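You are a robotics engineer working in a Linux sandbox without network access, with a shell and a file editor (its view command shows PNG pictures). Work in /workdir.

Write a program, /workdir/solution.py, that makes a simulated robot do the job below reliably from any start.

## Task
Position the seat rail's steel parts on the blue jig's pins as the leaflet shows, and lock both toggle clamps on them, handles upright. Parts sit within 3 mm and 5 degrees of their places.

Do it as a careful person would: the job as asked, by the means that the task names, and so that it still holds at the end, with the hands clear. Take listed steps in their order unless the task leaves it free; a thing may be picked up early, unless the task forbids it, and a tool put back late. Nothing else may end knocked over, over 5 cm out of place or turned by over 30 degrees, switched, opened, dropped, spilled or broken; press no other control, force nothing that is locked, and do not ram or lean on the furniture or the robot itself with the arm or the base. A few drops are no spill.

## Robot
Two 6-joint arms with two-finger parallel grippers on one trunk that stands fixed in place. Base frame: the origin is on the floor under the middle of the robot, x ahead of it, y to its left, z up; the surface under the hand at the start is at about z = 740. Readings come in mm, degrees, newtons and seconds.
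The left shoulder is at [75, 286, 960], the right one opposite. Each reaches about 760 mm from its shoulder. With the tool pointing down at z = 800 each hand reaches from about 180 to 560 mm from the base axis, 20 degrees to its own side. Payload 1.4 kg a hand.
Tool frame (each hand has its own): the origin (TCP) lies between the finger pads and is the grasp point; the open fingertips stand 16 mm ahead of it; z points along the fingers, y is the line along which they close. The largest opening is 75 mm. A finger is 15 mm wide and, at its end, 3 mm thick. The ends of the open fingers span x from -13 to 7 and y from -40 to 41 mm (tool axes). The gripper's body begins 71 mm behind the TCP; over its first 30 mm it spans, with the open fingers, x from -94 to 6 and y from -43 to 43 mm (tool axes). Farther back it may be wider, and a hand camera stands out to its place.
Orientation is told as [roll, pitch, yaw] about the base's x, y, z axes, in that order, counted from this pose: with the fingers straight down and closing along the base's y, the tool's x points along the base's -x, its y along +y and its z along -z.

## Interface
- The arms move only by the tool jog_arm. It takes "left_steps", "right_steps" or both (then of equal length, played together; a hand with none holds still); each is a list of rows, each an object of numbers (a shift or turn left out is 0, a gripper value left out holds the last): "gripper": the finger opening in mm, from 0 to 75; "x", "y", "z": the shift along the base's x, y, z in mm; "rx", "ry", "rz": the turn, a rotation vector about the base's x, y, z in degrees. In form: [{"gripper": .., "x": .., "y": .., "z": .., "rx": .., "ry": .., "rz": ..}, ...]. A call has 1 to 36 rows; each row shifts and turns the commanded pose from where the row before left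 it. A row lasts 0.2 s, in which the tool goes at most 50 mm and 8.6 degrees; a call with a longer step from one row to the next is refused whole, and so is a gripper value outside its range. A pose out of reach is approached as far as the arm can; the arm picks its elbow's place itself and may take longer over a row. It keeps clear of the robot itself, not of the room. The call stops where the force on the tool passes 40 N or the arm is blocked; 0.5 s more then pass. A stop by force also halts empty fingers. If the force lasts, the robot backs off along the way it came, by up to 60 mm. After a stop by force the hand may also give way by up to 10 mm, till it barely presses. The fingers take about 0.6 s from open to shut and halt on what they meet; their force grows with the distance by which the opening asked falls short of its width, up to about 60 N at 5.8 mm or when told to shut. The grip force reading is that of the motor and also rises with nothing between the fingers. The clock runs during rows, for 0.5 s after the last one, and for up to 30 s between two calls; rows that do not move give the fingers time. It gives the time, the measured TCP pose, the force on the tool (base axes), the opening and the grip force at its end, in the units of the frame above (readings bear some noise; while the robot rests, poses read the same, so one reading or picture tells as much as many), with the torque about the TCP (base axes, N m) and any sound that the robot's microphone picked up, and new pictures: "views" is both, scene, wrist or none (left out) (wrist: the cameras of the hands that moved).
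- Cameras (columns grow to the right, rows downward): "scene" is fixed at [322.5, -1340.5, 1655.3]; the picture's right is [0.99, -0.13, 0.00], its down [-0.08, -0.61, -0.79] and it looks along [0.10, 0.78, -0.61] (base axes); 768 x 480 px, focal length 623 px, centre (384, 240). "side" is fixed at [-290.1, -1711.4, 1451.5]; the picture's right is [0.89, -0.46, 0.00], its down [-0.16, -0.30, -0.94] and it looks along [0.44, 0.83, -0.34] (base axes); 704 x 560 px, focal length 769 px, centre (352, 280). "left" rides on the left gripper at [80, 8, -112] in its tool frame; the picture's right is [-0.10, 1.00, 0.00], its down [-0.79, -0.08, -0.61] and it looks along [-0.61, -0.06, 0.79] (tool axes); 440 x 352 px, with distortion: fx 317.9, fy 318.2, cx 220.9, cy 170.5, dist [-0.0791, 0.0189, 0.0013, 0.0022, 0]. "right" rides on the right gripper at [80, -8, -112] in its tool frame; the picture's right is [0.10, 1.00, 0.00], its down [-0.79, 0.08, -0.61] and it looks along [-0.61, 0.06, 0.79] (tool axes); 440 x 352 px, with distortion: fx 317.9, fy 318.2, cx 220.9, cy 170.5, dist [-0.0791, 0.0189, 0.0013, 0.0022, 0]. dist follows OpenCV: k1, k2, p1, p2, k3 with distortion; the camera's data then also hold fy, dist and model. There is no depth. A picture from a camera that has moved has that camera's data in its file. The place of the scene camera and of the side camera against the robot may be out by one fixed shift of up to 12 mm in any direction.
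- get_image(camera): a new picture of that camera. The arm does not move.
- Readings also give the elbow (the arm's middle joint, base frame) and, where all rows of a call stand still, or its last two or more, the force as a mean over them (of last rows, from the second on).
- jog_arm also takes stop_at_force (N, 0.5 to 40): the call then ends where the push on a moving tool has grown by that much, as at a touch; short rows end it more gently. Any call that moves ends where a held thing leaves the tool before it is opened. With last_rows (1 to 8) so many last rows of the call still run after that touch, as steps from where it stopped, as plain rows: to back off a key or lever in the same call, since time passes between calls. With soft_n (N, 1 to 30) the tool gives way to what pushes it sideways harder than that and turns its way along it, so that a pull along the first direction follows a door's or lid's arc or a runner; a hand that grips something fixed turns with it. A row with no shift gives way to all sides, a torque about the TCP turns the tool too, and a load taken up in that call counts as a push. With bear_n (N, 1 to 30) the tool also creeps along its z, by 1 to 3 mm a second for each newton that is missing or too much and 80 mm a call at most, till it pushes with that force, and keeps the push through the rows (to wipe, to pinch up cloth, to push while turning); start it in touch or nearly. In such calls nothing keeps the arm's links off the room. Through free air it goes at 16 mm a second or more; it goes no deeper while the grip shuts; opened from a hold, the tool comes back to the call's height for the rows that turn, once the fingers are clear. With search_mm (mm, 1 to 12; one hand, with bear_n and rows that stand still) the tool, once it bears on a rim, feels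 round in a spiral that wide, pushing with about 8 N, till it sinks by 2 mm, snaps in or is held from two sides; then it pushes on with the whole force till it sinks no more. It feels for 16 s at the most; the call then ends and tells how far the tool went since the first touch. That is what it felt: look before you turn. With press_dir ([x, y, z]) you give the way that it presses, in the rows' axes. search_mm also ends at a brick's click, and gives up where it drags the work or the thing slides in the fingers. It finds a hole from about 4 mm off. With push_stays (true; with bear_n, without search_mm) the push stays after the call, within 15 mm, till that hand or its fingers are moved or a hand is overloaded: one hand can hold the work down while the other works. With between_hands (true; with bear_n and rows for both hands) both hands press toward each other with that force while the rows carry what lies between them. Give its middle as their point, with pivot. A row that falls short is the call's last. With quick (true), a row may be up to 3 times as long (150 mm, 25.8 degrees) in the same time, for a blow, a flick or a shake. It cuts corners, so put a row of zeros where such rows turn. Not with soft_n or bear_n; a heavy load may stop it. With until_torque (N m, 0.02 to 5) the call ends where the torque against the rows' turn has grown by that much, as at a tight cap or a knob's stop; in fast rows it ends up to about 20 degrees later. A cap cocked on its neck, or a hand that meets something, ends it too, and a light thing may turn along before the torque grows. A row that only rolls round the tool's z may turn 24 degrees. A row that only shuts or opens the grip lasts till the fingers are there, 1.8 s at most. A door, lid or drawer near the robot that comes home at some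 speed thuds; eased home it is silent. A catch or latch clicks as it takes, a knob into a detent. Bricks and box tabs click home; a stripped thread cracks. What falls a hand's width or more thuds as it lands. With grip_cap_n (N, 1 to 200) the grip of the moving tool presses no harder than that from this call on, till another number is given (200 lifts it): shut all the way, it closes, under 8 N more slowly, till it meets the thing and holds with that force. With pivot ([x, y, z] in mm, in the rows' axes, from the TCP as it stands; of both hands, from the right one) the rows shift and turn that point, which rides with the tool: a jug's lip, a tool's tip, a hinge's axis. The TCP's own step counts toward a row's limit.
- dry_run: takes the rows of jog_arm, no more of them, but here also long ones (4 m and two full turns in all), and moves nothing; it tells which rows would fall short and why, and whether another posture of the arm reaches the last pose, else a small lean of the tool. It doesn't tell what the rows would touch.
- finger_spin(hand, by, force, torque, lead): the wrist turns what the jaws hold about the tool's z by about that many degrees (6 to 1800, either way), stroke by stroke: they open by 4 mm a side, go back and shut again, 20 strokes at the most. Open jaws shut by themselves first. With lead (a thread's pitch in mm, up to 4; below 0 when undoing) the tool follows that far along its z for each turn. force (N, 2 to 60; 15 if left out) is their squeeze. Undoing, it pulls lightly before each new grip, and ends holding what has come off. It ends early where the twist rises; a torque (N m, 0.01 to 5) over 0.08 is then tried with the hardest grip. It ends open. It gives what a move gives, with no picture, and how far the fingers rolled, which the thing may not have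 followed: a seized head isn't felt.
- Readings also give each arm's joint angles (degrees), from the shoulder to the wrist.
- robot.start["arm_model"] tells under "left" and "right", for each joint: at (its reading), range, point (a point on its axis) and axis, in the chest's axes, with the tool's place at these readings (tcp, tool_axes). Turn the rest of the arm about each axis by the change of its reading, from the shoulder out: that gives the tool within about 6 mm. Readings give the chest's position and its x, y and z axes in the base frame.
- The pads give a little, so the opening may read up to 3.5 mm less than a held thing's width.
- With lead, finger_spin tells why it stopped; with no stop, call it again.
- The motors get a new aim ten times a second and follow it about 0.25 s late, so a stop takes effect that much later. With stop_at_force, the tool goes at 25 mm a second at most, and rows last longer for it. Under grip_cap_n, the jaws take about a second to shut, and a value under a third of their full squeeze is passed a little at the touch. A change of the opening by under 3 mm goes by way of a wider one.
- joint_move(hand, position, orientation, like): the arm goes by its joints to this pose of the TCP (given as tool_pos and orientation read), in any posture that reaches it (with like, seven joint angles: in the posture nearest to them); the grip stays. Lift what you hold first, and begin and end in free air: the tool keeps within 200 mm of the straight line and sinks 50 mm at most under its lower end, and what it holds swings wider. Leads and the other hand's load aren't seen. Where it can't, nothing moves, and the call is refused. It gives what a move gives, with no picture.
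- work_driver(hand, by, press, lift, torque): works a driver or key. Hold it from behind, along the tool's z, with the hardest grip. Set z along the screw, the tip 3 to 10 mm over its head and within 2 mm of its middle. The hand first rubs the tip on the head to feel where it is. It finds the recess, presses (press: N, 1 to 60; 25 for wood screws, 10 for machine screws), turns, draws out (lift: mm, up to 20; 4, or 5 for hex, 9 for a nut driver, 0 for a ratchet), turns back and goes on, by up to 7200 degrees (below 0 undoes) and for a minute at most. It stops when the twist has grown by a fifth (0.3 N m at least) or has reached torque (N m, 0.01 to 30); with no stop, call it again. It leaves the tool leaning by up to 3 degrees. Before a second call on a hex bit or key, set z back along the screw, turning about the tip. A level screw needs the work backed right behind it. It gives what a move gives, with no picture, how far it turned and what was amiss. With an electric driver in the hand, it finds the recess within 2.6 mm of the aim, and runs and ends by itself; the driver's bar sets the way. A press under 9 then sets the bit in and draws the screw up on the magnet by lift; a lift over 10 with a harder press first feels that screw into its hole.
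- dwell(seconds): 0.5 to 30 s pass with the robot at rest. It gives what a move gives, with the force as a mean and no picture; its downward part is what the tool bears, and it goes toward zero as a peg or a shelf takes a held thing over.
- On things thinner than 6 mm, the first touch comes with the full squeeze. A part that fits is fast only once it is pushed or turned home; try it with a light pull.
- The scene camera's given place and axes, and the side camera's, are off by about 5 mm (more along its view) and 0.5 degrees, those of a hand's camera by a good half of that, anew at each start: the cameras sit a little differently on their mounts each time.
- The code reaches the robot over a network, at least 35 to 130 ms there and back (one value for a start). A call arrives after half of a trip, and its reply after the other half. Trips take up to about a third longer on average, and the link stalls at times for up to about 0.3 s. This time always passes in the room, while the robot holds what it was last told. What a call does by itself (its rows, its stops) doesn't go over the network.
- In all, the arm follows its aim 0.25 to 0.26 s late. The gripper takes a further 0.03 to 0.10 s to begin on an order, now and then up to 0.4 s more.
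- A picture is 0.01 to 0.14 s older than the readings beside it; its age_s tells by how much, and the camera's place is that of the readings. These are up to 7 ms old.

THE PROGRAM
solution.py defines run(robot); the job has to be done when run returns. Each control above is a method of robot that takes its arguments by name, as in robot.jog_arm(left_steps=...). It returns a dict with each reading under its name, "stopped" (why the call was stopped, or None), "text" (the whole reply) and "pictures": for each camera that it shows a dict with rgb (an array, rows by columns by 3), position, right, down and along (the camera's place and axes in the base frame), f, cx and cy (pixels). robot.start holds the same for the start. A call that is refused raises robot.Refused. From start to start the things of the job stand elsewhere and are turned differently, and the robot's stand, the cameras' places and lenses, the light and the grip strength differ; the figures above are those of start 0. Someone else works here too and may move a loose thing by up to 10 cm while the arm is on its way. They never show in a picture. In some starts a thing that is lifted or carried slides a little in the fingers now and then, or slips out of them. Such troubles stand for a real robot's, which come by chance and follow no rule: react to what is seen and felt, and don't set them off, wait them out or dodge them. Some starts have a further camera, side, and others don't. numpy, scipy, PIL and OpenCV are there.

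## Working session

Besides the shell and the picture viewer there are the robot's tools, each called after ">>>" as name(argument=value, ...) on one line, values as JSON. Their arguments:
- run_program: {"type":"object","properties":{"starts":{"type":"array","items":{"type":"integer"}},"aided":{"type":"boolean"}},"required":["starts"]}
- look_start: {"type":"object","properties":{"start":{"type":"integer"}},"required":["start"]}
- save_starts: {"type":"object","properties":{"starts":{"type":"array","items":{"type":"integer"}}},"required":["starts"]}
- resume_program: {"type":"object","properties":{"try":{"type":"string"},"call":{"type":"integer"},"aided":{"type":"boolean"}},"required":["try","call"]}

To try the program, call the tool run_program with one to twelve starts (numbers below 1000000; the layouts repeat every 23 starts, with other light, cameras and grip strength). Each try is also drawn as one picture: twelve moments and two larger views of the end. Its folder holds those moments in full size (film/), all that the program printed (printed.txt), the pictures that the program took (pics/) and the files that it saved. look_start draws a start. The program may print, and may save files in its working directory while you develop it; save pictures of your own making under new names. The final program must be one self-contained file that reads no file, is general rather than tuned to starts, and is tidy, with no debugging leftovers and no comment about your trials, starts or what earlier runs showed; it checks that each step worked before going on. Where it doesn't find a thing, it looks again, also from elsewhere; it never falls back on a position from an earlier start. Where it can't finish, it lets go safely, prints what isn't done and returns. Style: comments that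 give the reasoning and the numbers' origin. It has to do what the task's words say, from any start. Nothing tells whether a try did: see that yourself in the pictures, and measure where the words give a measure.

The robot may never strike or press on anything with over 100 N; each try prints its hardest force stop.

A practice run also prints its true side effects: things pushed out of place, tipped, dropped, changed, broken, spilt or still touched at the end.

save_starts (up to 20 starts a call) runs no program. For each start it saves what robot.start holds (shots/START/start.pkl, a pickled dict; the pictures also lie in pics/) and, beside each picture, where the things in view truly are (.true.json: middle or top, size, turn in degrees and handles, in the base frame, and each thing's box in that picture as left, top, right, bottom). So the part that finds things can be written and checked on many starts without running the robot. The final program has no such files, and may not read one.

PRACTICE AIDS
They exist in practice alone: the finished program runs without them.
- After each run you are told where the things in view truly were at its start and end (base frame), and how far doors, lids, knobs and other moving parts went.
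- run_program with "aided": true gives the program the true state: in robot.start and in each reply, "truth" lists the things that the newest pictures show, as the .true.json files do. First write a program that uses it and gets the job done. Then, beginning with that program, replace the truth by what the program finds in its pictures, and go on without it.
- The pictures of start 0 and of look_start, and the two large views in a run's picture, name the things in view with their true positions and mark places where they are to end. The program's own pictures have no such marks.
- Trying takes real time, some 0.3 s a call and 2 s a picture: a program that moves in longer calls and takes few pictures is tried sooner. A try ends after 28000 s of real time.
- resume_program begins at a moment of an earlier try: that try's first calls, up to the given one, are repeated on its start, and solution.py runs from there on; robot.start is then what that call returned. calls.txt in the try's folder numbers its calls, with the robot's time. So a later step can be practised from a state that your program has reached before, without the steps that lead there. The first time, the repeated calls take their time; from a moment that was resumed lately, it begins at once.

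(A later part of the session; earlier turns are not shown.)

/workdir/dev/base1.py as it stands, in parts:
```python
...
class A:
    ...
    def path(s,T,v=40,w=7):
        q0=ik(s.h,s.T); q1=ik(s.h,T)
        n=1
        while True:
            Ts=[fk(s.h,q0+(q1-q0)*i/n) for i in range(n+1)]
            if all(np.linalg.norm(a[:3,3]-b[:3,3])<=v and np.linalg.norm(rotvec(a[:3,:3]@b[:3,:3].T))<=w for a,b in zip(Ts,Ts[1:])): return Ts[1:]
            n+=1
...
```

View /workdir/tmp/chk126.png

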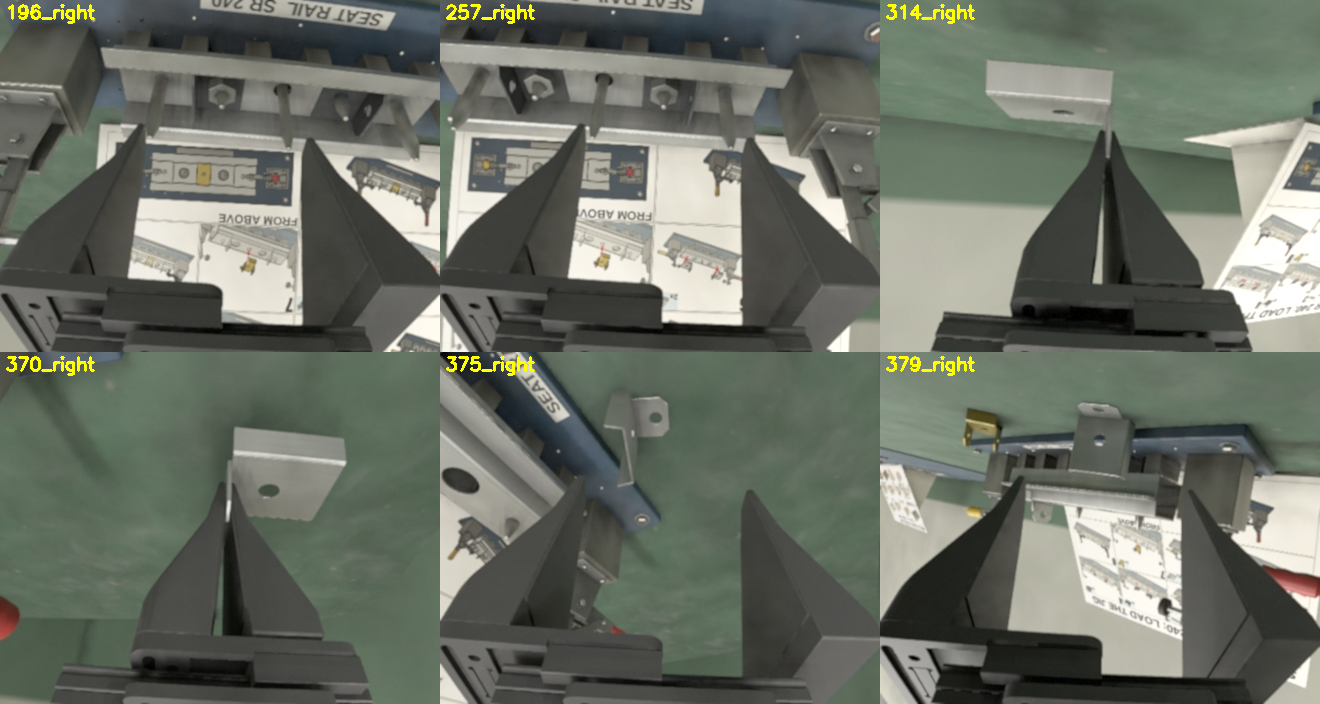

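>>> run_program(starts=[137,138,139,140,141,142,143,144,145,146,147,148], aided=false)

```text
start 137: the program ran to its end; ended at 1306 s after 453 calls; force stops 0; side effects: none; picture: runs/052_start137/film.png
truly, at the start (base frame, mm): deep rail channel middle [362.0, 249.0, 753.0], turned 6.0 degrees; shallow closing panel middle [250.0, -347.0, 748.0], turned 119.0 degrees; dark bulkhead middle [240.0, -142.0, 751.0], turned 132.0 degrees; weld nut middle [179.0, 205.0, 745.0], turned -148.0 degrees; seat bracket middle [412.0, 383.0, 759.0], turned -26.0 degrees; dark bulkhead middle [188.0, -26.0, 751.0], turned -155.0 degrees; weld nut middle [423.0, -317.0, 745.0], turned 156.0 degrees; seat bracket middle [462.0, -405.0, 759.0], turned 65.0 degrees; belt bracket middle [258.0, 9.0, 757.0], turned 5.0 degrees; red toggle clamp arm middle [382.0, 109.0, 891.0], turned to 88.0 degrees (shut -3.0, open 91.0); red toggle clamp middle [382.0, 173.0, 851.0], turned to 88.0 degrees (shut 0.0, open 88.0); yellow toggle clamp arm middle [382.0, -209.0, 891.0], turned to 88.0 degrees (shut -3.0, open 91.0); yellow toggle clamp middle [382.0, -273.0, 851.0], turned to 88.0 degrees (shut 0.0, open 88.0); leaflet middle [664.0, -121.0, 873.0], turned -78.0 degrees
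truly, at the end (base frame, mm): deep rail channel middle [382.0, -50.0, 787.0], turned -90.0 degrees; shallow closing panel middle [382.0, -50.0, 808.0], turned -90.0 degrees; dark bulkhead middle [382.0, -2.0, 787.0], turned 90.0 degrees; seat bracket middle [382.0, -144.0, 824.0], turned -90.0 degrees; dark bulkhead middle [382.0, -97.0, 787.0], turned -90.0 degrees; weld nut middle [382.0, -95.0, 782.0], turned -149.0 degrees; seat bracket middle [382.0, 44.0, 824.0], turned 90.0 degrees; belt bracket middle [382.0, -50.0, 822.0], turned -90.0 degrees; yellow toggle clamp middle [382.0, -214.0, 906.0], turned to -0.0 degrees (shut 0.0, open 88.0); yellow toggle clamp arm middle [382.0, -172.0, 843.0], turned to -0.6 degrees (shut -3.0, open 91.0); red toggle clamp middle [382.0, 114.0, 906.0], turned to -0.0 degrees (shut 0.0, open 88.0); red toggle clamp arm middle [382.0, 72.0, 843.0], turned to -0.6 degrees (shut -3.0, open 91.0)
truly, parts that move: red toggle clamp arm turns from -3 (shut) to 91 (open) degrees: 88 at the start, -0.6 to 88 on the way, -0.6 at the end; red toggle clamp turns from 0 (shut) to 88 (open) degrees: 88 at the start, -0 to 88 on the way, -0 at the end; yellow toggle clamp arm turns from -3 (shut) to 91 (open) degrees: 88 at the start, -0.6 to 88 on the way, -0.6 at the end; yellow toggle clamp turns from 0 (shut) to 88 (open) degrees: 88 at the start, -0 to 88 on the way, -0 at the end
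Trying again: stopped in row 5 (right hand): the held thing left the tool; the commanded pose is now the measured one
All parts are on their pins and both clamps are locked.

start 138: the program ran to its end; ended at 1490 s after 540 calls; force stops 0; side effects: none; picture: runs/052_start138/film.png
truly, at the start (base frame, mm): deep rail channel middle [574.0, 275.0, 753.0], turned -179.0 degrees; shallow closing panel middle [405.0, -606.0, 748.0], turned -94.0 degrees; dark bulkhead middle [405.0, -232.0, 751.0], turned 85.0 degrees; weld nut middle [371.0, -301.0, 745.0], turned 10.0 degrees; seat bracket middle [403.0, 106.0, 759.0], turned -98.0 degrees; dark bulkhead middle [394.0, -47.0, 751.0], turned -98.0 degrees; weld nut middle [347.0, -174.0, 745.0], turned 47.0 degrees; seat bracket middle [546.0, -476.0, 759.0], turned -147.0 degrees; belt bracket middle [393.0, -375.0, 757.0], turned -152.0 degrees; red toggle clamp arm middle [532.0, -40.0, 891.0], turned to 88.0 degrees (shut -3.0, open 91.0); red toggle clamp middle [532.0, 24.0, 851.0], turned to 88.0 degrees (shut 0.0, open 88.0); yellow toggle clamp arm middle [532.0, -359.0, 891.0], turned to 88.0 degrees (shut -3.0, open 91.0); yellow toggle clamp middle [532.0, -423.0, 851.0], turned to 88.0 degrees (shut 0.0, open 88.0)
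truly, at the end (base frame, mm): deep rail channel middle [532.0, -200.0, 787.0], turned 90.0 degrees; shallow closing panel middle [532.0, -200.0, 808.0], turned -90.0 degrees; dark bulkhead middle [532.0, -153.0, 787.0], turned 90.0 degrees; weld nut middle [532.0, -245.0, 782.0], turned 31.0 degrees; seat bracket middle [532.0, -294.0, 824.0], turned -90.0 degrees; dark bulkhead middle [532.0, -247.0, 787.0], turned -90.0 degrees; weld nut middle [532.0, -155.0, 782.0], turned -30.0 degrees; seat bracket middle [532.0, -106.0, 824.0], turned 90.0 degrees; belt bracket middle [532.0, -200.0, 822.0], turned -91.0 degrees; yellow toggle clamp middle [532.0, -364.0, 906.0], turned to -0.0 degrees (shut 0.0, open 88.0); yellow toggle clamp arm middle [532.0, -322.0, 843.0], turned to -0.6 degrees (shut -3.0, open 91.0)
truly, parts that move: red toggle clamp arm turns from -3 (shut) to 91 (open) degrees: 88 at the start, -0.6 to 88 on the way, -0.6 at the end; red toggle clamp turns from 0 (shut) to 88 (open) degrees: 88 at the start, -0 to 88 on the way, -0 at the end; yellow toggle clamp arm turns from -3 (shut) to 91 (open) degrees: 88 at the start, -0.6 to 88 on the way, -0.6 at the end; yellow toggle clamp turns from 0 (shut) to 88 (open) degrees: 88 at the start, -0 to 88 on the way, -0 at the end
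Trying again: the seat bracket wasn't gripped well
Trying again: the seat bracket isn't where it was
Trying again: the nut isn't where it was
Trying again: the seat bracket doesn't go down
Trying again: the seat bracket doesn't go down
Trying again: the seat bracket doesn't go down
All parts are on their pins and both clamps are locked.

start 139: the program ran to its end; ended at 1119 s after 419 calls; force stops 0; side effects: none; picture: runs/052_start139/film.png
truly, at the start (base frame, mm): deep rail channel middle [372.0, 55.0, 753.0], turned -88.0 degrees; shallow closing panel middle [421.0, -528.0, 748.0], turned 110.0 degrees; dark bulkhead middle [343.0, -129.0, 751.0], turned -156.0 degrees; weld nut middle [307.0, -249.0, 745.0], turned -14.0 degrees; seat bracket middle [553.0, 186.0, 759.0], turned -123.0 degrees; dark bulkhead middle [466.0, 59.0, 751.0], turned -3.0 degrees; weld nut middle [296.0, -38.0, 745.0], turned -124.0 degrees; seat bracket middle [617.0, -505.0, 759.0], turned -88.0 degrees; belt bracket middle [417.0, -219.0, 757.0], turned -48.0 degrees; red toggle clamp arm middle [532.0, -40.0, 891.0], turned to 88.0 degrees (shut -3.0, open 91.0); red toggle clamp middle [532.0, 24.0, 851.0], turned to 88.0 degrees (shut 0.0, open 88.0); yellow toggle clamp arm middle [532.0, -359.0, 891.0], turned to 88.0 degrees (shut -3.0, open 91.0); yellow toggle clamp middle [532.0, -423.0, 851.0], turned to 88.0 degrees (shut 0.0, open 88.0)
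truly, at the end (base frame, mm): deep rail channel middle [532.0, -200.0, 787.0], turned 90.0 degrees; shallow closing panel middle [532.0, -200.0, 808.0], turned 90.0 degrees; dark bulkhead middle [532.0, -153.0, 787.0], turned 90.0 degrees; weld nut middle [532.0, -245.0, 782.0], turned -88.0 degrees; seat bracket middle [532.0, -106.0, 824.0], turned 90.0 degrees; dark bulkhead middle [532.0, -247.0, 787.0], turned -90.0 degrees; weld nut middle [532.0, -155.0, 782.0], turned 150.0 degrees; seat bracket middle [532.0, -294.0, 824.0], turned -90.0 degrees; belt bracket middle [532.0, -200.0, 822.0], turned -90.0 degrees; yellow toggle clamp middle [532.0, -364.0, 906.0], turned to -0.0 degrees (shut 0.0, open 88.0); yellow toggle clamp arm middle [532.0, -322.0, 843.0], turned to -0.6 degrees (shut -3.0, open 91.0)
truly, parts that move: red toggle clamp arm turns from -3 (shut) to 91 (open) degrees: 88 at the start, -0.6 to 88 on the way, -0.6 at the end; red toggle clamp turns from 0 (shut) to 88 (open) degrees: 88 at the start, -0 to 88 on the way, -0 at the end; yellow toggle clamp arm turns from -3 (shut) to 91 (open) degrees: 88 at the start, -0.6 to 88 on the way, -0.6 at the end; yellow toggle clamp turns from 0 (shut) to 88 (open) degrees: 88 at the start, -0 to 88 on the way, -0 at the end
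Trying again: the nut doesn't go down
All parts are on their pins and both clamps are locked.

start 140: the program ran to its end; ended at 973 s after 361 calls; force stops 0; side effects: none; picture: runs/052_start140/film.png
truly, at the start (base frame, mm): deep rail channel middle [290.0, 80.0, 753.0], turned 88.0 degrees; shallow closing panel middle [349.0, -655.0, 748.0], turned 72.0 degrees; dark bulkhead middle [251.0, -299.0, 751.0], turned 103.0 degrees; weld nut middle [237.0, -179.0, 745.0], turned 101.0 degrees; seat bracket middle [590.0, 73.0, 759.0], turned 156.0 degrees; dark bulkhead middle [297.0, -145.0, 751.0], turned -110.0 degrees; weld nut middle [525.0, -211.0, 745.0], turned -125.0 degrees; seat bracket middle [525.0, -530.0, 759.0], turned -110.0 degrees; belt bracket middle [280.0, -416.0, 757.0], turned 150.0 degrees; red toggle clamp arm middle [432.0, -90.0, 891.0], turned to 88.0 degrees (shut -3.0, open 91.0); red toggle clamp middle [432.0, -27.0, 851.0], turned to 88.0 degrees (shut 0.0, open 88.0); yellow toggle clamp arm middle [432.0, -409.0, 891.0], turned to 88.0 degrees (shut -3.0, open 91.0); yellow toggle clamp middle [432.0, -473.0, 851.0], turned to 88.0 degrees (shut 0.0, open 88.0)
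truly, at the end (base frame, mm): deep rail channel middle [432.0, -250.0, 787.0], turned 90.0 degrees; shallow closing panel middle [432.0, -250.0, 808.0], turned 90.0 degrees; dark bulkhead middle [432.0, -202.0, 787.0], turned 88.0 degrees; weld nut middle [432.0, -205.0, 782.0], turned 29.0 degrees; seat bracket middle [432.0, -156.0, 824.0], turned 90.0 degrees; dark bulkhead middle [432.0, -297.0, 787.0], turned -90.0 degrees; weld nut middle [432.0, -295.0, 782.0], turned -91.0 degrees; seat bracket middle [432.0, -344.0, 824.0], turned -90.0 degrees; belt bracket middle [432.0, -250.0, 822.0], turned -90.0 degrees; yellow toggle clamp middle [432.0, -414.0, 906.0], turned to -0.0 degrees (shut 0.0, open 88.0); yellow toggle clamp arm middle [432.0, -372.0, 843.0], turned to -0.6 degrees (shut -3.0, open 91.0); red toggle clamp arm middle [432.0, -128.0, 843.0], turned to -0.6 degrees (shut -3.0, open 91.0); red toggle clamp middle [432.0, -86.0, 906.0], turned to -0.0 degrees (shut 0.0, open 88.0)
truly, parts that move: red toggle clamp arm turns from -3 (shut) to 91 (open) degrees: 88 at the start, -0.6 to 88 on the way, -0.6 at the end; red toggle clamp turns from 0 (shut) to 88 (open) degrees: 88 at the start, -0 to 88 on the way, -0 at the end; yellow toggle clamp arm turns from -3 (shut) to 91 (open) degrees: 88 at the start, -0.6 to 88 on the way, -0.6 at the end; yellow toggle clamp turns from 0 (shut) to 88 (open) degrees: 88 at the start, -0 to 88 on the way, -0 at the end
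All parts are on their pins and both clamps are locked.

start 141: the program ran to its end; ended at 1110 s after 401 calls; force stops 0; side effects: none; picture: runs/052_start141/film.png
truly, at the start (base frame, mm): deep rail channel middle [313.0, 16.0, 753.0], turned -91.0 degrees; shallow closing panel middle [319.0, -491.0, 748.0], turned -91.0 degrees; dark bulkhead middle [376.0, -215.0, 751.0], turned -139.0 degrees; weld nut middle [285.0, -310.0, 745.0], turned -166.0 degrees; seat bracket middle [596.0, 82.0, 759.0], turned 61.0 degrees; dark bulkhead middle [266.0, -196.0, 751.0], turned 35.0 degrees; weld nut middle [400.0, 31.0, 745.0], turned -17.0 degrees; seat bracket middle [460.0, -486.0, 759.0], turned -63.0 degrees; belt bracket middle [355.0, -324.0, 757.0], turned -69.0 degrees; yellow toggle clamp arm middle [482.0, -359.0, 891.0], turned to 88.0 degrees (shut -3.0, open 91.0); red toggle clamp arm middle [482.0, -41.0, 891.0], turned to 88.0 degrees (shut -3.0, open 91.0); red toggle clamp middle [482.0, 23.0, 851.0], turned to 88.0 degrees (shut 0.0, open 88.0); yellow toggle clamp middle [482.0, -423.0, 851.0], turned to 88.0 degrees (shut 0.0, open 88.0); leaflet middle [717.0, -317.0, 873.0], turned -93.0 degrees
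truly, at the end (base frame, mm): deep rail channel middle [482.0, -200.0, 787.0], turned -90.0 degrees; shallow closing panel middle [482.0, -200.0, 808.0], turned -90.0 degrees; dark bulkhead middle [482.0, -248.0, 787.0], turned -91.0 degrees; weld nut middle [482.0, -155.0, 782.0], turned -90.0 degrees; seat bracket middle [482.0, -106.0, 824.0], turned 90.0 degrees; dark bulkhead middle [482.0, -152.0, 787.0], turned 90.0 degrees; weld nut middle [482.0, -245.0, 782.0], turned -31.0 degrees; seat bracket middle [482.0, -294.0, 824.0], turned -91.0 degrees; belt bracket middle [482.0, -200.0, 822.0], turned -90.0 degrees; yellow toggle clamp middle [482.0, -364.0, 906.0], turned to -0.0 degrees (shut 0.0, open 88.0); yellow toggle clamp arm middle [482.0, -322.0, 843.0], turned to -0.6 degrees (shut -3.0, open 91.0); red toggle clamp arm middle [482.0, -78.0, 843.0], turned to -0.6 degrees (shut -3.0, open 91.0); red toggle clamp middle [482.0, -36.0, 906.0], turned to -0.0 degrees (shut 0.0, open 88.0)
truly, parts that move: yellow toggle clamp arm turns from -3 (shut) to 91 (open) degrees: 88 at the start, -0.6 to 88 on the way, -0.6 at the end; red toggle clamp arm turns from -3 (shut) to 91 (open) degrees: 88 at the start, -0.6 to 88 on the way, -0.6 at the end; red toggle clamp turns from 0 (shut) to 88 (open) degrees: 88 at the start, -0 to 88 on the way, -0 at the end; yellow toggle clamp turns from 0 (shut) to 88 (open) degrees: 88 at the start, -0 to 88 on the way, -0 at the end
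Trying again: the panel wasn't gripped well
Trying again: the panel isn't where it was
All parts are on their pins and both clamps are locked.

start 142: the program ran to its end; ended at 1222 s after 446 calls; force stops 0; side effects: none; picture: runs/052_start142/film.png
truly, at the start (base frame, mm): deep rail channel middle [414.0, 259.0, 753.0], turned 82.0 degrees; shallow closing panel middle [329.0, -451.0, 748.0], turned 119.0 degrees; dark bulkhead middle [364.0, -19.0, 751.0], turned 75.0 degrees; weld nut middle [302.0, 117.0, 745.0], turned 140.0 degrees; seat bracket middle [655.0, 41.0, 759.0], turned 155.0 degrees; dark bulkhead middle [291.0, -31.0, 751.0], turned 108.0 degrees; weld nut middle [573.0, -258.0, 745.0], turned 71.0 degrees; seat bracket middle [511.0, -488.0, 759.0], turned 146.0 degrees; belt bracket middle [345.0, -133.0, 757.0], turned 114.0 degrees; red toggle clamp middle [482.0, 23.0, 851.0], turned to 88.0 degrees (shut 0.0, open 88.0); red toggle clamp arm middle [482.0, -41.0, 891.0], turned to 88.0 degrees (shut -3.0, open 91.0); yellow toggle clamp arm middle [482.0, -359.0, 891.0], turned to 88.0 degrees (shut -3.0, open 91.0); yellow toggle clamp middle [482.0, -423.0, 851.0], turned to 88.0 degrees (shut 0.0, open 88.0)
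truly, at the end (base frame, mm): deep rail channel middle [482.0, -200.0, 787.0], turned -90.0 degrees; shallow closing panel middle [482.0, -200.0, 808.0], turned 90.0 degrees; dark bulkhead middle [482.0, -153.0, 787.0], turned 88.0 degrees; weld nut middle [482.0, -155.0, 782.0], turned 88.0 degrees; seat bracket middle [482.0, -294.0, 824.0], turned -90.0 degrees; dark bulkhead middle [482.0, -248.0, 787.0], turned -88.0 degrees; seat bracket middle [482.0, -106.0, 824.0], turned 90.0 degrees; belt bracket middle [482.0, -200.0, 822.0], turned 90.0 degrees; yellow toggle clamp middle [482.0, -364.0, 906.0], turned to -0.0 degrees (shut 0.0, open 88.0); yellow toggle clamp arm middle [482.0, -322.0, 843.0], turned to -0.6 degrees (shut -3.0, open 91.0); red toggle clamp arm middle [482.0, -78.0, 843.0], turned to -0.6 degrees (shut -3.0, open 91.0)
truly, parts that move: red toggle clamp turns from 0 (shut) to 88 (open) degrees: 88 at the start, -0 to 88 on the way, -0 at the end; red toggle clamp arm turns from -3 (shut) to 91 (open) degrees: 88 at the start, -0.6 to 88 on the way, -0.6 at the end; yellow toggle clamp arm turns from -3 (shut) to 91 (open) degrees: 88 at the start, -0.6 to 88 on the way, -0.6 at the end; yellow toggle clamp turns from 0 (shut) to 88 (open) degrees: 88 at the start, -0 to 88 on the way, -0 at the end
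Trying again: the nut lies otherwise than it seemed
Trying again: stopped in row 13 (left hand): the held thing left the tool; the commanded pose is now the measured one
All parts are on their pins and both clamps are locked.

start 143: the program ran to its end; ended at 1334 s after 480 calls; force stops 0; side effects: none; picture: runs/052_start143/film.png
truly, at the start (base frame, mm): deep rail channel middle [398.0, 582.0, 753.0], turned 6.0 degrees; shallow closing panel middle [291.0, -204.0, 748.0], turned -116.0 degrees; dark bulkhead middle [328.0, 136.0, 751.0], turned 10.0 degrees; weld nut middle [233.0, 115.0, 745.0], turned 160.0 degrees; seat bracket middle [490.0, 464.0, 759.0], turned 99.0 degrees; dark bulkhead middle [286.0, 380.0, 751.0], turned 143.0 degrees; weld nut middle [455.0, -46.0, 745.0], turned -130.0 degrees; seat bracket middle [490.0, -194.0, 759.0], turned -56.0 degrees; belt bracket middle [262.0, 262.0, 757.0], turned -95.0 degrees; red toggle clamp arm middle [432.0, 359.0, 891.0], turned to 88.0 degrees (shut -3.0, open 91.0); red toggle clamp middle [432.0, 423.0, 851.0], turned to 88.0 degrees (shut 0.0, open 88.0); yellow toggle clamp middle [432.0, -23.0, 851.0], turned to 88.0 degrees (shut 0.0, open 88.0); yellow toggle clamp arm middle [432.0, 41.0, 891.0], turned to 88.0 degrees (shut -3.0, open 91.0)
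truly, at the end (base frame, mm): deep rail channel middle [432.0, 200.0, 787.0], turned -90.0 degrees; shallow closing panel middle [432.0, 200.0, 808.0], turned -90.0 degrees; dark bulkhead middle [432.0, 247.0, 787.0], turned 90.0 degrees; weld nut middle [432.0, 245.0, 782.0], turned 87.0 degrees; seat bracket middle [432.0, 294.0, 824.0], turned 91.0 degrees; dark bulkhead middle [432.0, 152.0, 787.0], turned -91.0 degrees; weld nut middle [432.0, 155.0, 782.0], turned 28.0 degrees; seat bracket middle [432.0, 106.0, 824.0], turned -90.0 degrees; belt bracket middle [432.0, 200.0, 822.0], turned -89.0 degrees; red toggle clamp middle [432.0, 364.0, 906.0], turned to -0.0 degrees (shut 0.0, open 88.0); red toggle clamp arm middle [432.0, 322.0, 843.0], turned to -0.6 degrees (shut -3.0, open 91.0); yellow toggle clamp arm middle [432.0, 78.0, 843.0], turned to -0.6 degrees (shut -3.0, open 91.0); yellow toggle clamp middle [432.0, 36.0, 906.0], turned to -0.0 degrees (shut 0.0, open 88.0)
truly, parts that move: red toggle clamp arm turns from -3 (shut) to 91 (open) degrees: 88 at the start, -0.6 to 88 on the way, -0.6 at the end; red toggle clamp turns from 0 (shut) to 88 (open) degrees: 88 at the start, 0 to 88 on the way, -0 at the end; yellow toggle clamp turns from 0 (shut) to 88 (open) degrees: 88 at the start, -0 to 88 on the way, -0 at the end; yellow toggle clamp arm turns from -3 (shut) to 91 (open) degrees: 88 at the start, -0.6 to 88 on the way, -0.6 at the end
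Trying again: stopped in row 18 (left hand): the held thing left the tool; the commanded pose is now the measured one
Trying again: the nut lies otherwise than it seemed
All parts are on their pins and both clamps are locked.

start 144: the program ran to its end; ended at 992 s after 371 calls; force stops 0; side effects: none; picture: runs/052_start144/film.png
truly, at the start (base frame, mm): deep rail channel middle [399.0, 86.0, 753.0], turned -91.0 degrees; shallow closing panel middle [346.0, -444.0, 748.0], turned -89.0 degrees; dark bulkhead middle [362.0, -112.0, 751.0], turned -170.0 degrees; weld nut middle [306.0, 43.0, 745.0], turned -162.0 degrees; seat bracket middle [509.0, 185.0, 759.0], turned 102.0 degrees; dark bulkhead middle [316.0, -220.0, 751.0], turned 69.0 degrees; weld nut middle [279.0, -77.0, 745.0], turned -121.0 degrees; seat bracket middle [469.0, -424.0, 759.0], turned -105.0 degrees; belt bracket middle [560.0, -461.0, 757.0], turned 99.0 degrees; yellow toggle clamp arm middle [532.0, -309.0, 891.0], turned to 88.0 degrees (shut -3.0, open 91.0); red toggle clamp arm middle [532.0, 9.0, 891.0], turned to 88.0 degrees (shut -3.0, open 91.0); yellow toggle clamp middle [532.0, -373.0, 851.0], turned to 88.0 degrees (shut 0.0, open 88.0); red toggle clamp middle [532.0, 73.0, 851.0], turned to 88.0 degrees (shut 0.0, open 88.0)
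truly, at the end (base frame, mm): deep rail channel middle [532.0, -150.0, 787.0], turned -90.0 degrees; shallow closing panel middle [532.0, -150.0, 808.0], turned -90.0 degrees; dark bulkhead middle [532.0, -103.0, 787.0], turned 90.0 degrees; weld nut middle [532.0, -195.0, 782.0], turned 90.0 degrees; seat bracket middle [532.0, -56.0, 824.0], turned 90.0 degrees; dark bulkhead middle [532.0, -197.0, 787.0], turned -89.0 degrees; weld nut middle [532.0, -105.0, 782.0], turned 150.0 degrees; seat bracket middle [532.0, -244.0, 824.0], turned -90.0 degrees; belt bracket middle [532.0, -150.0, 822.0], turned 90.0 degrees; yellow toggle clamp middle [532.0, -314.0, 906.0], turned to -0.0 degrees (shut 0.0, open 88.0); yellow toggle clamp arm middle [532.0, -272.0, 843.0], turned to -0.6 degrees (shut -3.0, open 91.0)
truly, parts that move: yellow toggle clamp arm turns from -3 (shut) to 91 (open) degrees: 88 at the start, -0.6 to 88 on the way, -0.6 at the end; red toggle clamp arm turns from -3 (shut) to 91 (open) degrees: 88 at the start, -0.6 to 88 on the way, -0.6 at the end; yellow toggle clamp turns from 0 (shut) to 88 (open) degrees: 88 at the start, -0 to 88 on the way, -0 at the end; red toggle clamp turns from 0 (shut) to 88 (open) degrees: 88 at the start, -0 to 88 on the way, -0 at the end
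Trying again: the belt bracket isn't where it was
All parts are on their pins and both clamps are locked.

start 145: the program ran to its end; ended at 1332 s after 479 calls; force stops 0; side effects: none; picture: runs/052_start145/film.png
truly, at the start (base frame, mm): deep rail channel middle [338.0, 121.0, 753.0], turned 91.0 degrees; shallow closing panel middle [354.0, -471.0, 748.0], turned -96.0 degrees; dark bulkhead middle [399.0, -106.0, 751.0], turned -39.0 degrees; weld nut middle [677.0, -421.0, 745.0], turned -1.0 degrees; seat bracket middle [457.0, 56.0, 759.0], turned 4.0 degrees; dark bulkhead middle [472.0, 148.0, 751.0], turned -52.0 degrees; weld nut middle [441.0, -348.0, 745.0], turned -113.0 degrees; seat bracket middle [639.0, -483.0, 759.0], turned 82.0 degrees; belt bracket middle [390.0, -214.0, 757.0], turned -153.0 degrees; yellow toggle clamp arm middle [532.0, -359.0, 891.0], turned to 88.0 degrees (shut -3.0, open 91.0); red toggle clamp arm middle [532.0, -40.0, 891.0], turned to 88.0 degrees (shut -3.0, open 91.0); red toggle clamp middle [532.0, 24.0, 851.0], turned to 88.0 degrees (shut 0.0, open 88.0); yellow toggle clamp middle [532.0, -423.0, 851.0], turned to 88.0 degrees (shut 0.0, open 88.0)
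truly, at the end (base frame, mm): deep rail channel middle [532.0, -200.0, 787.0], turned -90.0 degrees; shallow closing panel middle [532.0, -200.0, 808.0], turned -90.0 degrees; dark bulkhead middle [532.0, -247.0, 787.0], turned -90.0 degrees; weld nut middle [532.0, -245.0, 782.0], turned -89.0 degrees; seat bracket middle [532.0, -294.0, 824.0], turned -90.0 degrees; dark bulkhead middle [532.0, -152.0, 787.0], turned 88.0 degrees; weld nut middle [532.0, -155.0, 782.0], turned -92.0 degrees; seat bracket middle [532.0, -106.0, 824.0], turned 90.0 degrees; belt bracket middle [532.0, -200.0, 822.0], turned -90.0 degrees; yellow toggle clamp middle [532.0, -364.0, 906.0], turned to -0.0 degrees (shut 0.0, open 88.0); yellow toggle clamp arm middle [532.0, -322.0, 843.0], turned to -0.6 degrees (shut -3.0, open 91.0)
truly, parts that move: yellow toggle clamp arm turns from -3 (shut) to 91 (open) degrees: 88 at the start, -0.6 to 88 on the way, -0.6 at the end; red toggle clamp arm turns from -3 (shut) to 91 (open) degrees: 88 at the start, -0.6 to 88 on the way, -0.6 at the end; red toggle clamp turns from 0 (shut) to 88 (open) degrees: 88 at the start, -0 to 88 on the way, -0 at the end; yellow toggle clamp turns from 0 (shut) to 88 (open) degrees: 88 at the start, -0 to 88 on the way, -0 at the end
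Trying again: the channel isn't where it was
Trying again: the channel isn't where it was
Trying again: the channel isn't where it was
Trying again: the right arm won't come to rest at its aim
Trying again: stopped in row 13 (right hand): the held thing left the tool; the commanded pose is now the measured one
All parts are on their pins and both clamps are locked.

start 146: the program ran to its end; ended at 1213 s after 429 calls; force stops 0; side effects: none; picture: runs/052_start146/film.png
truly, at the start (base frame, mm): deep rail channel middle [405.0, 454.0, 753.0], turned -137.0 degrees; shallow closing panel middle [318.0, -213.0, 748.0], turned -66.0 degrees; dark bulkhead middle [320.0, 155.0, 751.0], turned -176.0 degrees; weld nut middle [379.0, 202.0, 745.0], turned -57.0 degrees; seat bracket middle [547.0, 293.0, 759.0], turned -83.0 degrees; dark bulkhead middle [604.0, -94.0, 751.0], turned -98.0 degrees; weld nut middle [328.0, 84.0, 745.0], turned 109.0 degrees; seat bracket middle [556.0, -381.0, 759.0], turned -53.0 degrees; belt bracket middle [566.0, -218.0, 757.0], turned -159.0 degrees; red toggle clamp arm middle [482.0, 209.0, 891.0], turned to 88.0 degrees (shut -3.0, open 91.0); red toggle clamp middle [482.0, 273.0, 851.0], turned to 88.0 degrees (shut 0.0, open 88.0); yellow toggle clamp middle [482.0, -173.0, 851.0], turned to 88.0 degrees (shut 0.0, open 88.0); yellow toggle clamp arm middle [482.0, -109.0, 891.0], turned to 88.0 degrees (shut -3.0, open 91.0)
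truly, at the end (base frame, mm): deep rail channel middle [482.0, 50.0, 787.0], turned 90.0 degrees; shallow closing panel middle [482.0, 50.0, 808.0], turned -90.0 degrees; dark bulkhead middle [482.0, 2.0, 787.0], turned -88.0 degrees; weld nut middle [482.0, 95.0, 782.0], turned -86.0 degrees; seat bracket middle [482.0, 144.0, 824.0], turned 90.0 degrees; dark bulkhead middle [482.0, 98.0, 787.0], turned 91.0 degrees; weld nut middle [482.0, 5.0, 782.0], turned 150.0 degrees; seat bracket middle [482.0, -44.0, 824.0], turned -90.0 degrees; belt bracket middle [482.0, 50.0, 822.0], turned 90.0 degrees; red toggle clamp middle [482.0, 214.0, 906.0], turned to -0.0 degrees (shut 0.0, open 88.0); red toggle clamp arm middle [482.0, 172.0, 843.0], turned to -0.6 degrees (shut -3.0, open 91.0); yellow toggle clamp middle [482.0, -114.0, 906.0], turned to -0.0 degrees (shut 0.0, open 88.0); yellow toggle clamp arm middle [482.0, -72.0, 843.0], turned to -0.6 degrees (shut -3.0, open 91.0)
truly, parts that move: red toggle clamp arm turns from -3 (shut) to 91 (open) degrees: 88 at the start, -0.6 to 88 on the way, -0.6 at the end; red toggle clamp turns from 0 (shut) to 88 (open) degrees: 88 at the start, -0 to 88 on the way, -0 at the end; yellow toggle clamp turns from 0 (shut) to 88 (open) degrees: 88 at the start, -0 to 88 on the way, -0 at the end; yellow toggle clamp arm turns from -3 (shut) to 91 (open) degrees: 88 at the start, -0.6 to 88 on the way, -0.6 at the end
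All parts are on their pins and both clamps are locked.

start 147: the program ran to its end; ended at 1062 s after 386 calls; force stops 0; side effects: none; picture: runs/052_start147/film.png
truly, at the start (base frame, mm): deep rail channel middle [293.0, 68.0, 753.0], turned -88.0 degrees; shallow closing panel middle [296.0, -435.0, 748.0], turned -92.0 degrees; dark bulkhead middle [357.0, -163.0, 751.0], turned -155.0 degrees; weld nut middle [546.0, 53.0, 745.0], turned 45.0 degrees; seat bracket middle [615.0, 235.0, 759.0], turned -75.0 degrees; dark bulkhead middle [391.0, 53.0, 751.0], turned 84.0 degrees; weld nut middle [398.0, -264.0, 745.0], turned -62.0 degrees; seat bracket middle [545.0, -533.0, 759.0], turned 106.0 degrees; belt bracket middle [414.0, -463.0, 757.0], turned -152.0 degrees; yellow toggle clamp arm middle [482.0, -359.0, 891.0], turned to 88.0 degrees (shut -3.0, open 91.0); yellow toggle clamp middle [482.0, -423.0, 851.0], turned to 88.0 degrees (shut 0.0, open 88.0); red toggle clamp arm middle [482.0, -41.0, 891.0], turned to 88.0 degrees (shut -3.0, open 91.0); red toggle clamp middle [482.0, 23.0, 851.0], turned to 88.0 degrees (shut 0.0, open 88.0); leaflet middle [702.0, -333.0, 873.0], turned -92.0 degrees
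truly, at the end (base frame, mm): deep rail channel middle [482.0, -200.0, 787.0], turned -90.0 degrees; shallow closing panel middle [482.0, -200.0, 808.0], turned -90.0 degrees; dark bulkhead middle [482.0, -247.0, 787.0], turned -90.0 degrees; seat bracket middle [482.0, -294.0, 824.0], turned -90.0 degrees; dark bulkhead middle [482.0, -152.0, 787.0], turned 89.0 degrees; weld nut middle [482.0, -245.0, 782.0], turned -149.0 degrees; seat bracket middle [482.0, -106.0, 824.0], turned 90.0 degrees; belt bracket middle [482.0, -200.0, 822.0], turned -90.0 degrees; yellow toggle clamp middle [482.0, -364.0, 906.0], turned to -0.0 degrees (shut 0.0, open 88.0); yellow toggle clamp arm middle [482.0, -322.0, 843.0], turned to -0.6 degrees (shut -3.0, open 91.0); red toggle clamp arm middle [482.0, -78.0, 843.0], turned to -0.6 degrees (shut -3.0, open 91.0); red toggle clamp middle [482.0, -36.0, 906.0], turned to -0.0 degrees (shut 0.0, open 88.0)
truly, parts that move: yellow toggle clamp arm turns from -3 (shut) to 91 (open) degrees: 88 at the start, -0.6 to 88 on the way, -0.6 at the end; yellow toggle clamp turns from 0 (shut) to 88 (open) degrees: 88 at the start, -0 to 88 on the way, -0 at the end; red toggle clamp arm turns from -3 (shut) to 91 (open) degrees: 88 at the start, -0.6 to 88 on the way, -0.6 at the end; red toggle clamp turns from 0 (shut) to 88 (open) degrees: 88 at the start, -0 to 88 on the way, -0 at the end
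All parts are on their pins and both clamps are locked.

start 148: the program ran to its end; ended at 1145 s after 417 calls; force stops 0; side effects: none; picture: runs/052_start148/film.png
truly, at the start (base frame, mm): deep rail channel middle [358.0, 92.0, 753.0], turned 75.0 degrees; shallow closing panel middle [286.0, -630.0, 748.0], turned 85.0 degrees; dark bulkhead middle [274.0, -382.0, 751.0], turned -86.0 degrees; weld nut middle [203.0, -7.0, 745.0], turned -28.0 degrees; seat bracket middle [617.0, -13.0, 759.0], turned 42.0 degrees; dark bulkhead middle [284.0, -241.0, 751.0], turned 48.0 degrees; weld nut middle [201.0, -197.0, 745.0], turned -141.0 degrees; seat bracket middle [392.0, -548.0, 759.0], turned 116.0 degrees; belt bracket middle [268.0, -165.0, 757.0], turned -166.0 degrees; yellow toggle clamp arm middle [432.0, -409.0, 891.0], turned to 88.0 degrees (shut -3.0, open 91.0); red toggle clamp arm middle [432.0, -90.0, 891.0], turned to 88.0 degrees (shut -3.0, open 91.0); yellow toggle clamp middle [432.0, -473.0, 851.0], turned to 88.0 degrees (shut 0.0, open 88.0); red toggle clamp middle [432.0, -27.0, 851.0], turned to 88.0 degrees (shut 0.0, open 88.0); leaflet middle [691.0, -367.0, 873.0], turned -96.0 degrees
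truly, at the end (base frame, mm): deep rail channel middle [432.0, -250.0, 787.0], turned 90.0 degrees; shallow closing panel middle [432.0, -250.0, 808.0], turned 90.0 degrees; dark bulkhead middle [432.0, -297.0, 787.0], turned -90.0 degrees; seat bracket middle [432.0, -156.0, 824.0], turned 90.0 degrees; dark bulkhead middle [432.0, -202.0, 787.0], turned 88.0 degrees; seat bracket middle [432.0, -344.0, 824.0], turned -90.0 degrees; belt bracket middle [432.0, -250.0, 822.0], turned 90.0 degrees; yellow toggle clamp middle [432.0, -414.0, 906.0], turned to -0.0 degrees (shut 0.0, open 88.0); yellow toggle clamp arm middle [432.0, -372.0, 843.0], turned to -0.6 degrees (shut -3.0, open 91.0); red toggle clamp arm middle [432.0, -128.0, 843.0], turned to -0.6 degrees (shut -3.0, open 91.0); red toggle clamp middle [432.0, -86.0, 906.0], turned to -0.0 degrees (shut 0.0, open 88.0)
truly, parts that move: yellow toggle clamp arm turns from -3 (shut) to 91 (open) degrees: 88 at the start, -0.6 to 88 on the way, -0.6 at the end; red toggle clamp arm turns from -3 (shut) to 91 (open) degrees: 88 at the start, -0.6 to 88 on the way, -0.6 at the end; yellow toggle clamp turns from 0 (shut) to 88 (open) degrees: 88 at the start, -0 to 88 on the way, -0 at the end; red toggle clamp turns from 0 (shut) to 88 (open) degrees: 88 at the start, 0 to 88 on the way, -0 at the end
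All parts are on their pins and both clamps are locked.
```

```bash
cd /workdir; cat > tmp/sheet.py <<'E'
import cv2,numpy as np,glob,sys,os
def sheet(items,cols,w,out):
    ims=[]
    for lab,f in items:
        im=cv2.imread(f); im=(255*(im/255.)**0.75).astype(np.uint8); im=cv2.resize(im,(w,w*4//5),interpolation=cv2.INTER_AREA); cv2.putText(im,lab,(2,12),0,0.4,(0,255,255),1); ims.append(im)
    while len(ims)%cols: ims.append(ims[0]*0)
    cv2.imwrite(out,np.vstack([np.hstack(ims[i:i+cols]) for i in range(0,len(ims),cols)]))
def pics(run): return sorted(glob.glob(f'runs/{run}/pics/*.png'))
if __name__=='__main__':
    items=[]
    for s in (137,142,147,148):
        P=pics(f'052_start{s}'); k=int(len(P)*0.50)
        items+=[(f'{s}:{os.path.basename(f)[:5]}',f) for f in P[k:k+20]]
    sheet(items,10,150,'tmp/sheet.png')
E
python3 tmp/sheet.py
```

```text
(no output)
```

View /workdir/tmp/sheet.png

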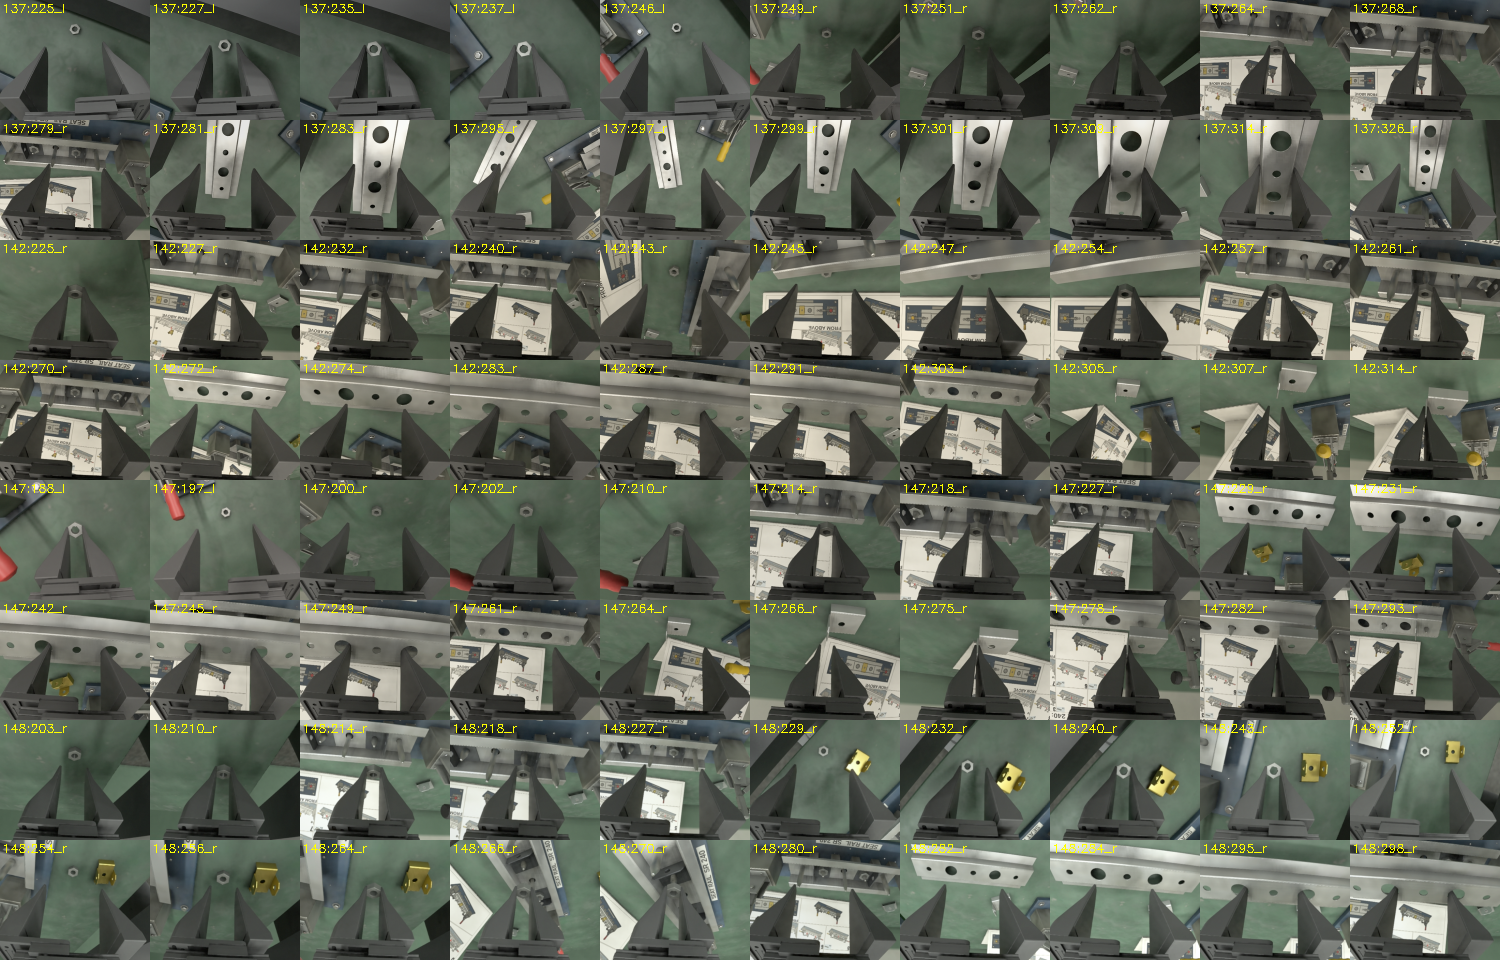

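```bash
cd /workdir; python3 - <<'E'
import sys; sys.path.insert(0,'tmp')
from sheet import *
ims=[]
for s,n in ((137,279),(142,270),(147,227),(148,280)):
    im=cv2.imread(f'runs/052_start{s}/pics/{n}_right.png')[:180]; im=(255*(im/255.)**0.7).astype(np.uint8); im=cv2.resize(im,None,fx=1.6,fy=1.6,interpolation=cv2.INTER_CUBIC); cv2.putText(im,str(s),(5,20),0,0.7,(0,255,255),2); ims.append(im)
cv2.imwrite('tmp/nuts.png',np.vstack([np.hstack(ims[:2]),np.hstack(ims[2:])]))
P=pics('052_start138'); Q=pics('052_start141'); k=int(len(Q)*.56)
print(len(P),len(Q))
sheet([('138:'+os.path.basename(f)[:5],f) for f in P[10:]],12,125,'tmp/sheet.png')
sheet([('141:'+os.path.basename(f)[:5],f) for f in Q[k:k+20]],10,150,'tmp/sheet2.png')
E
```

```text
116 86
```

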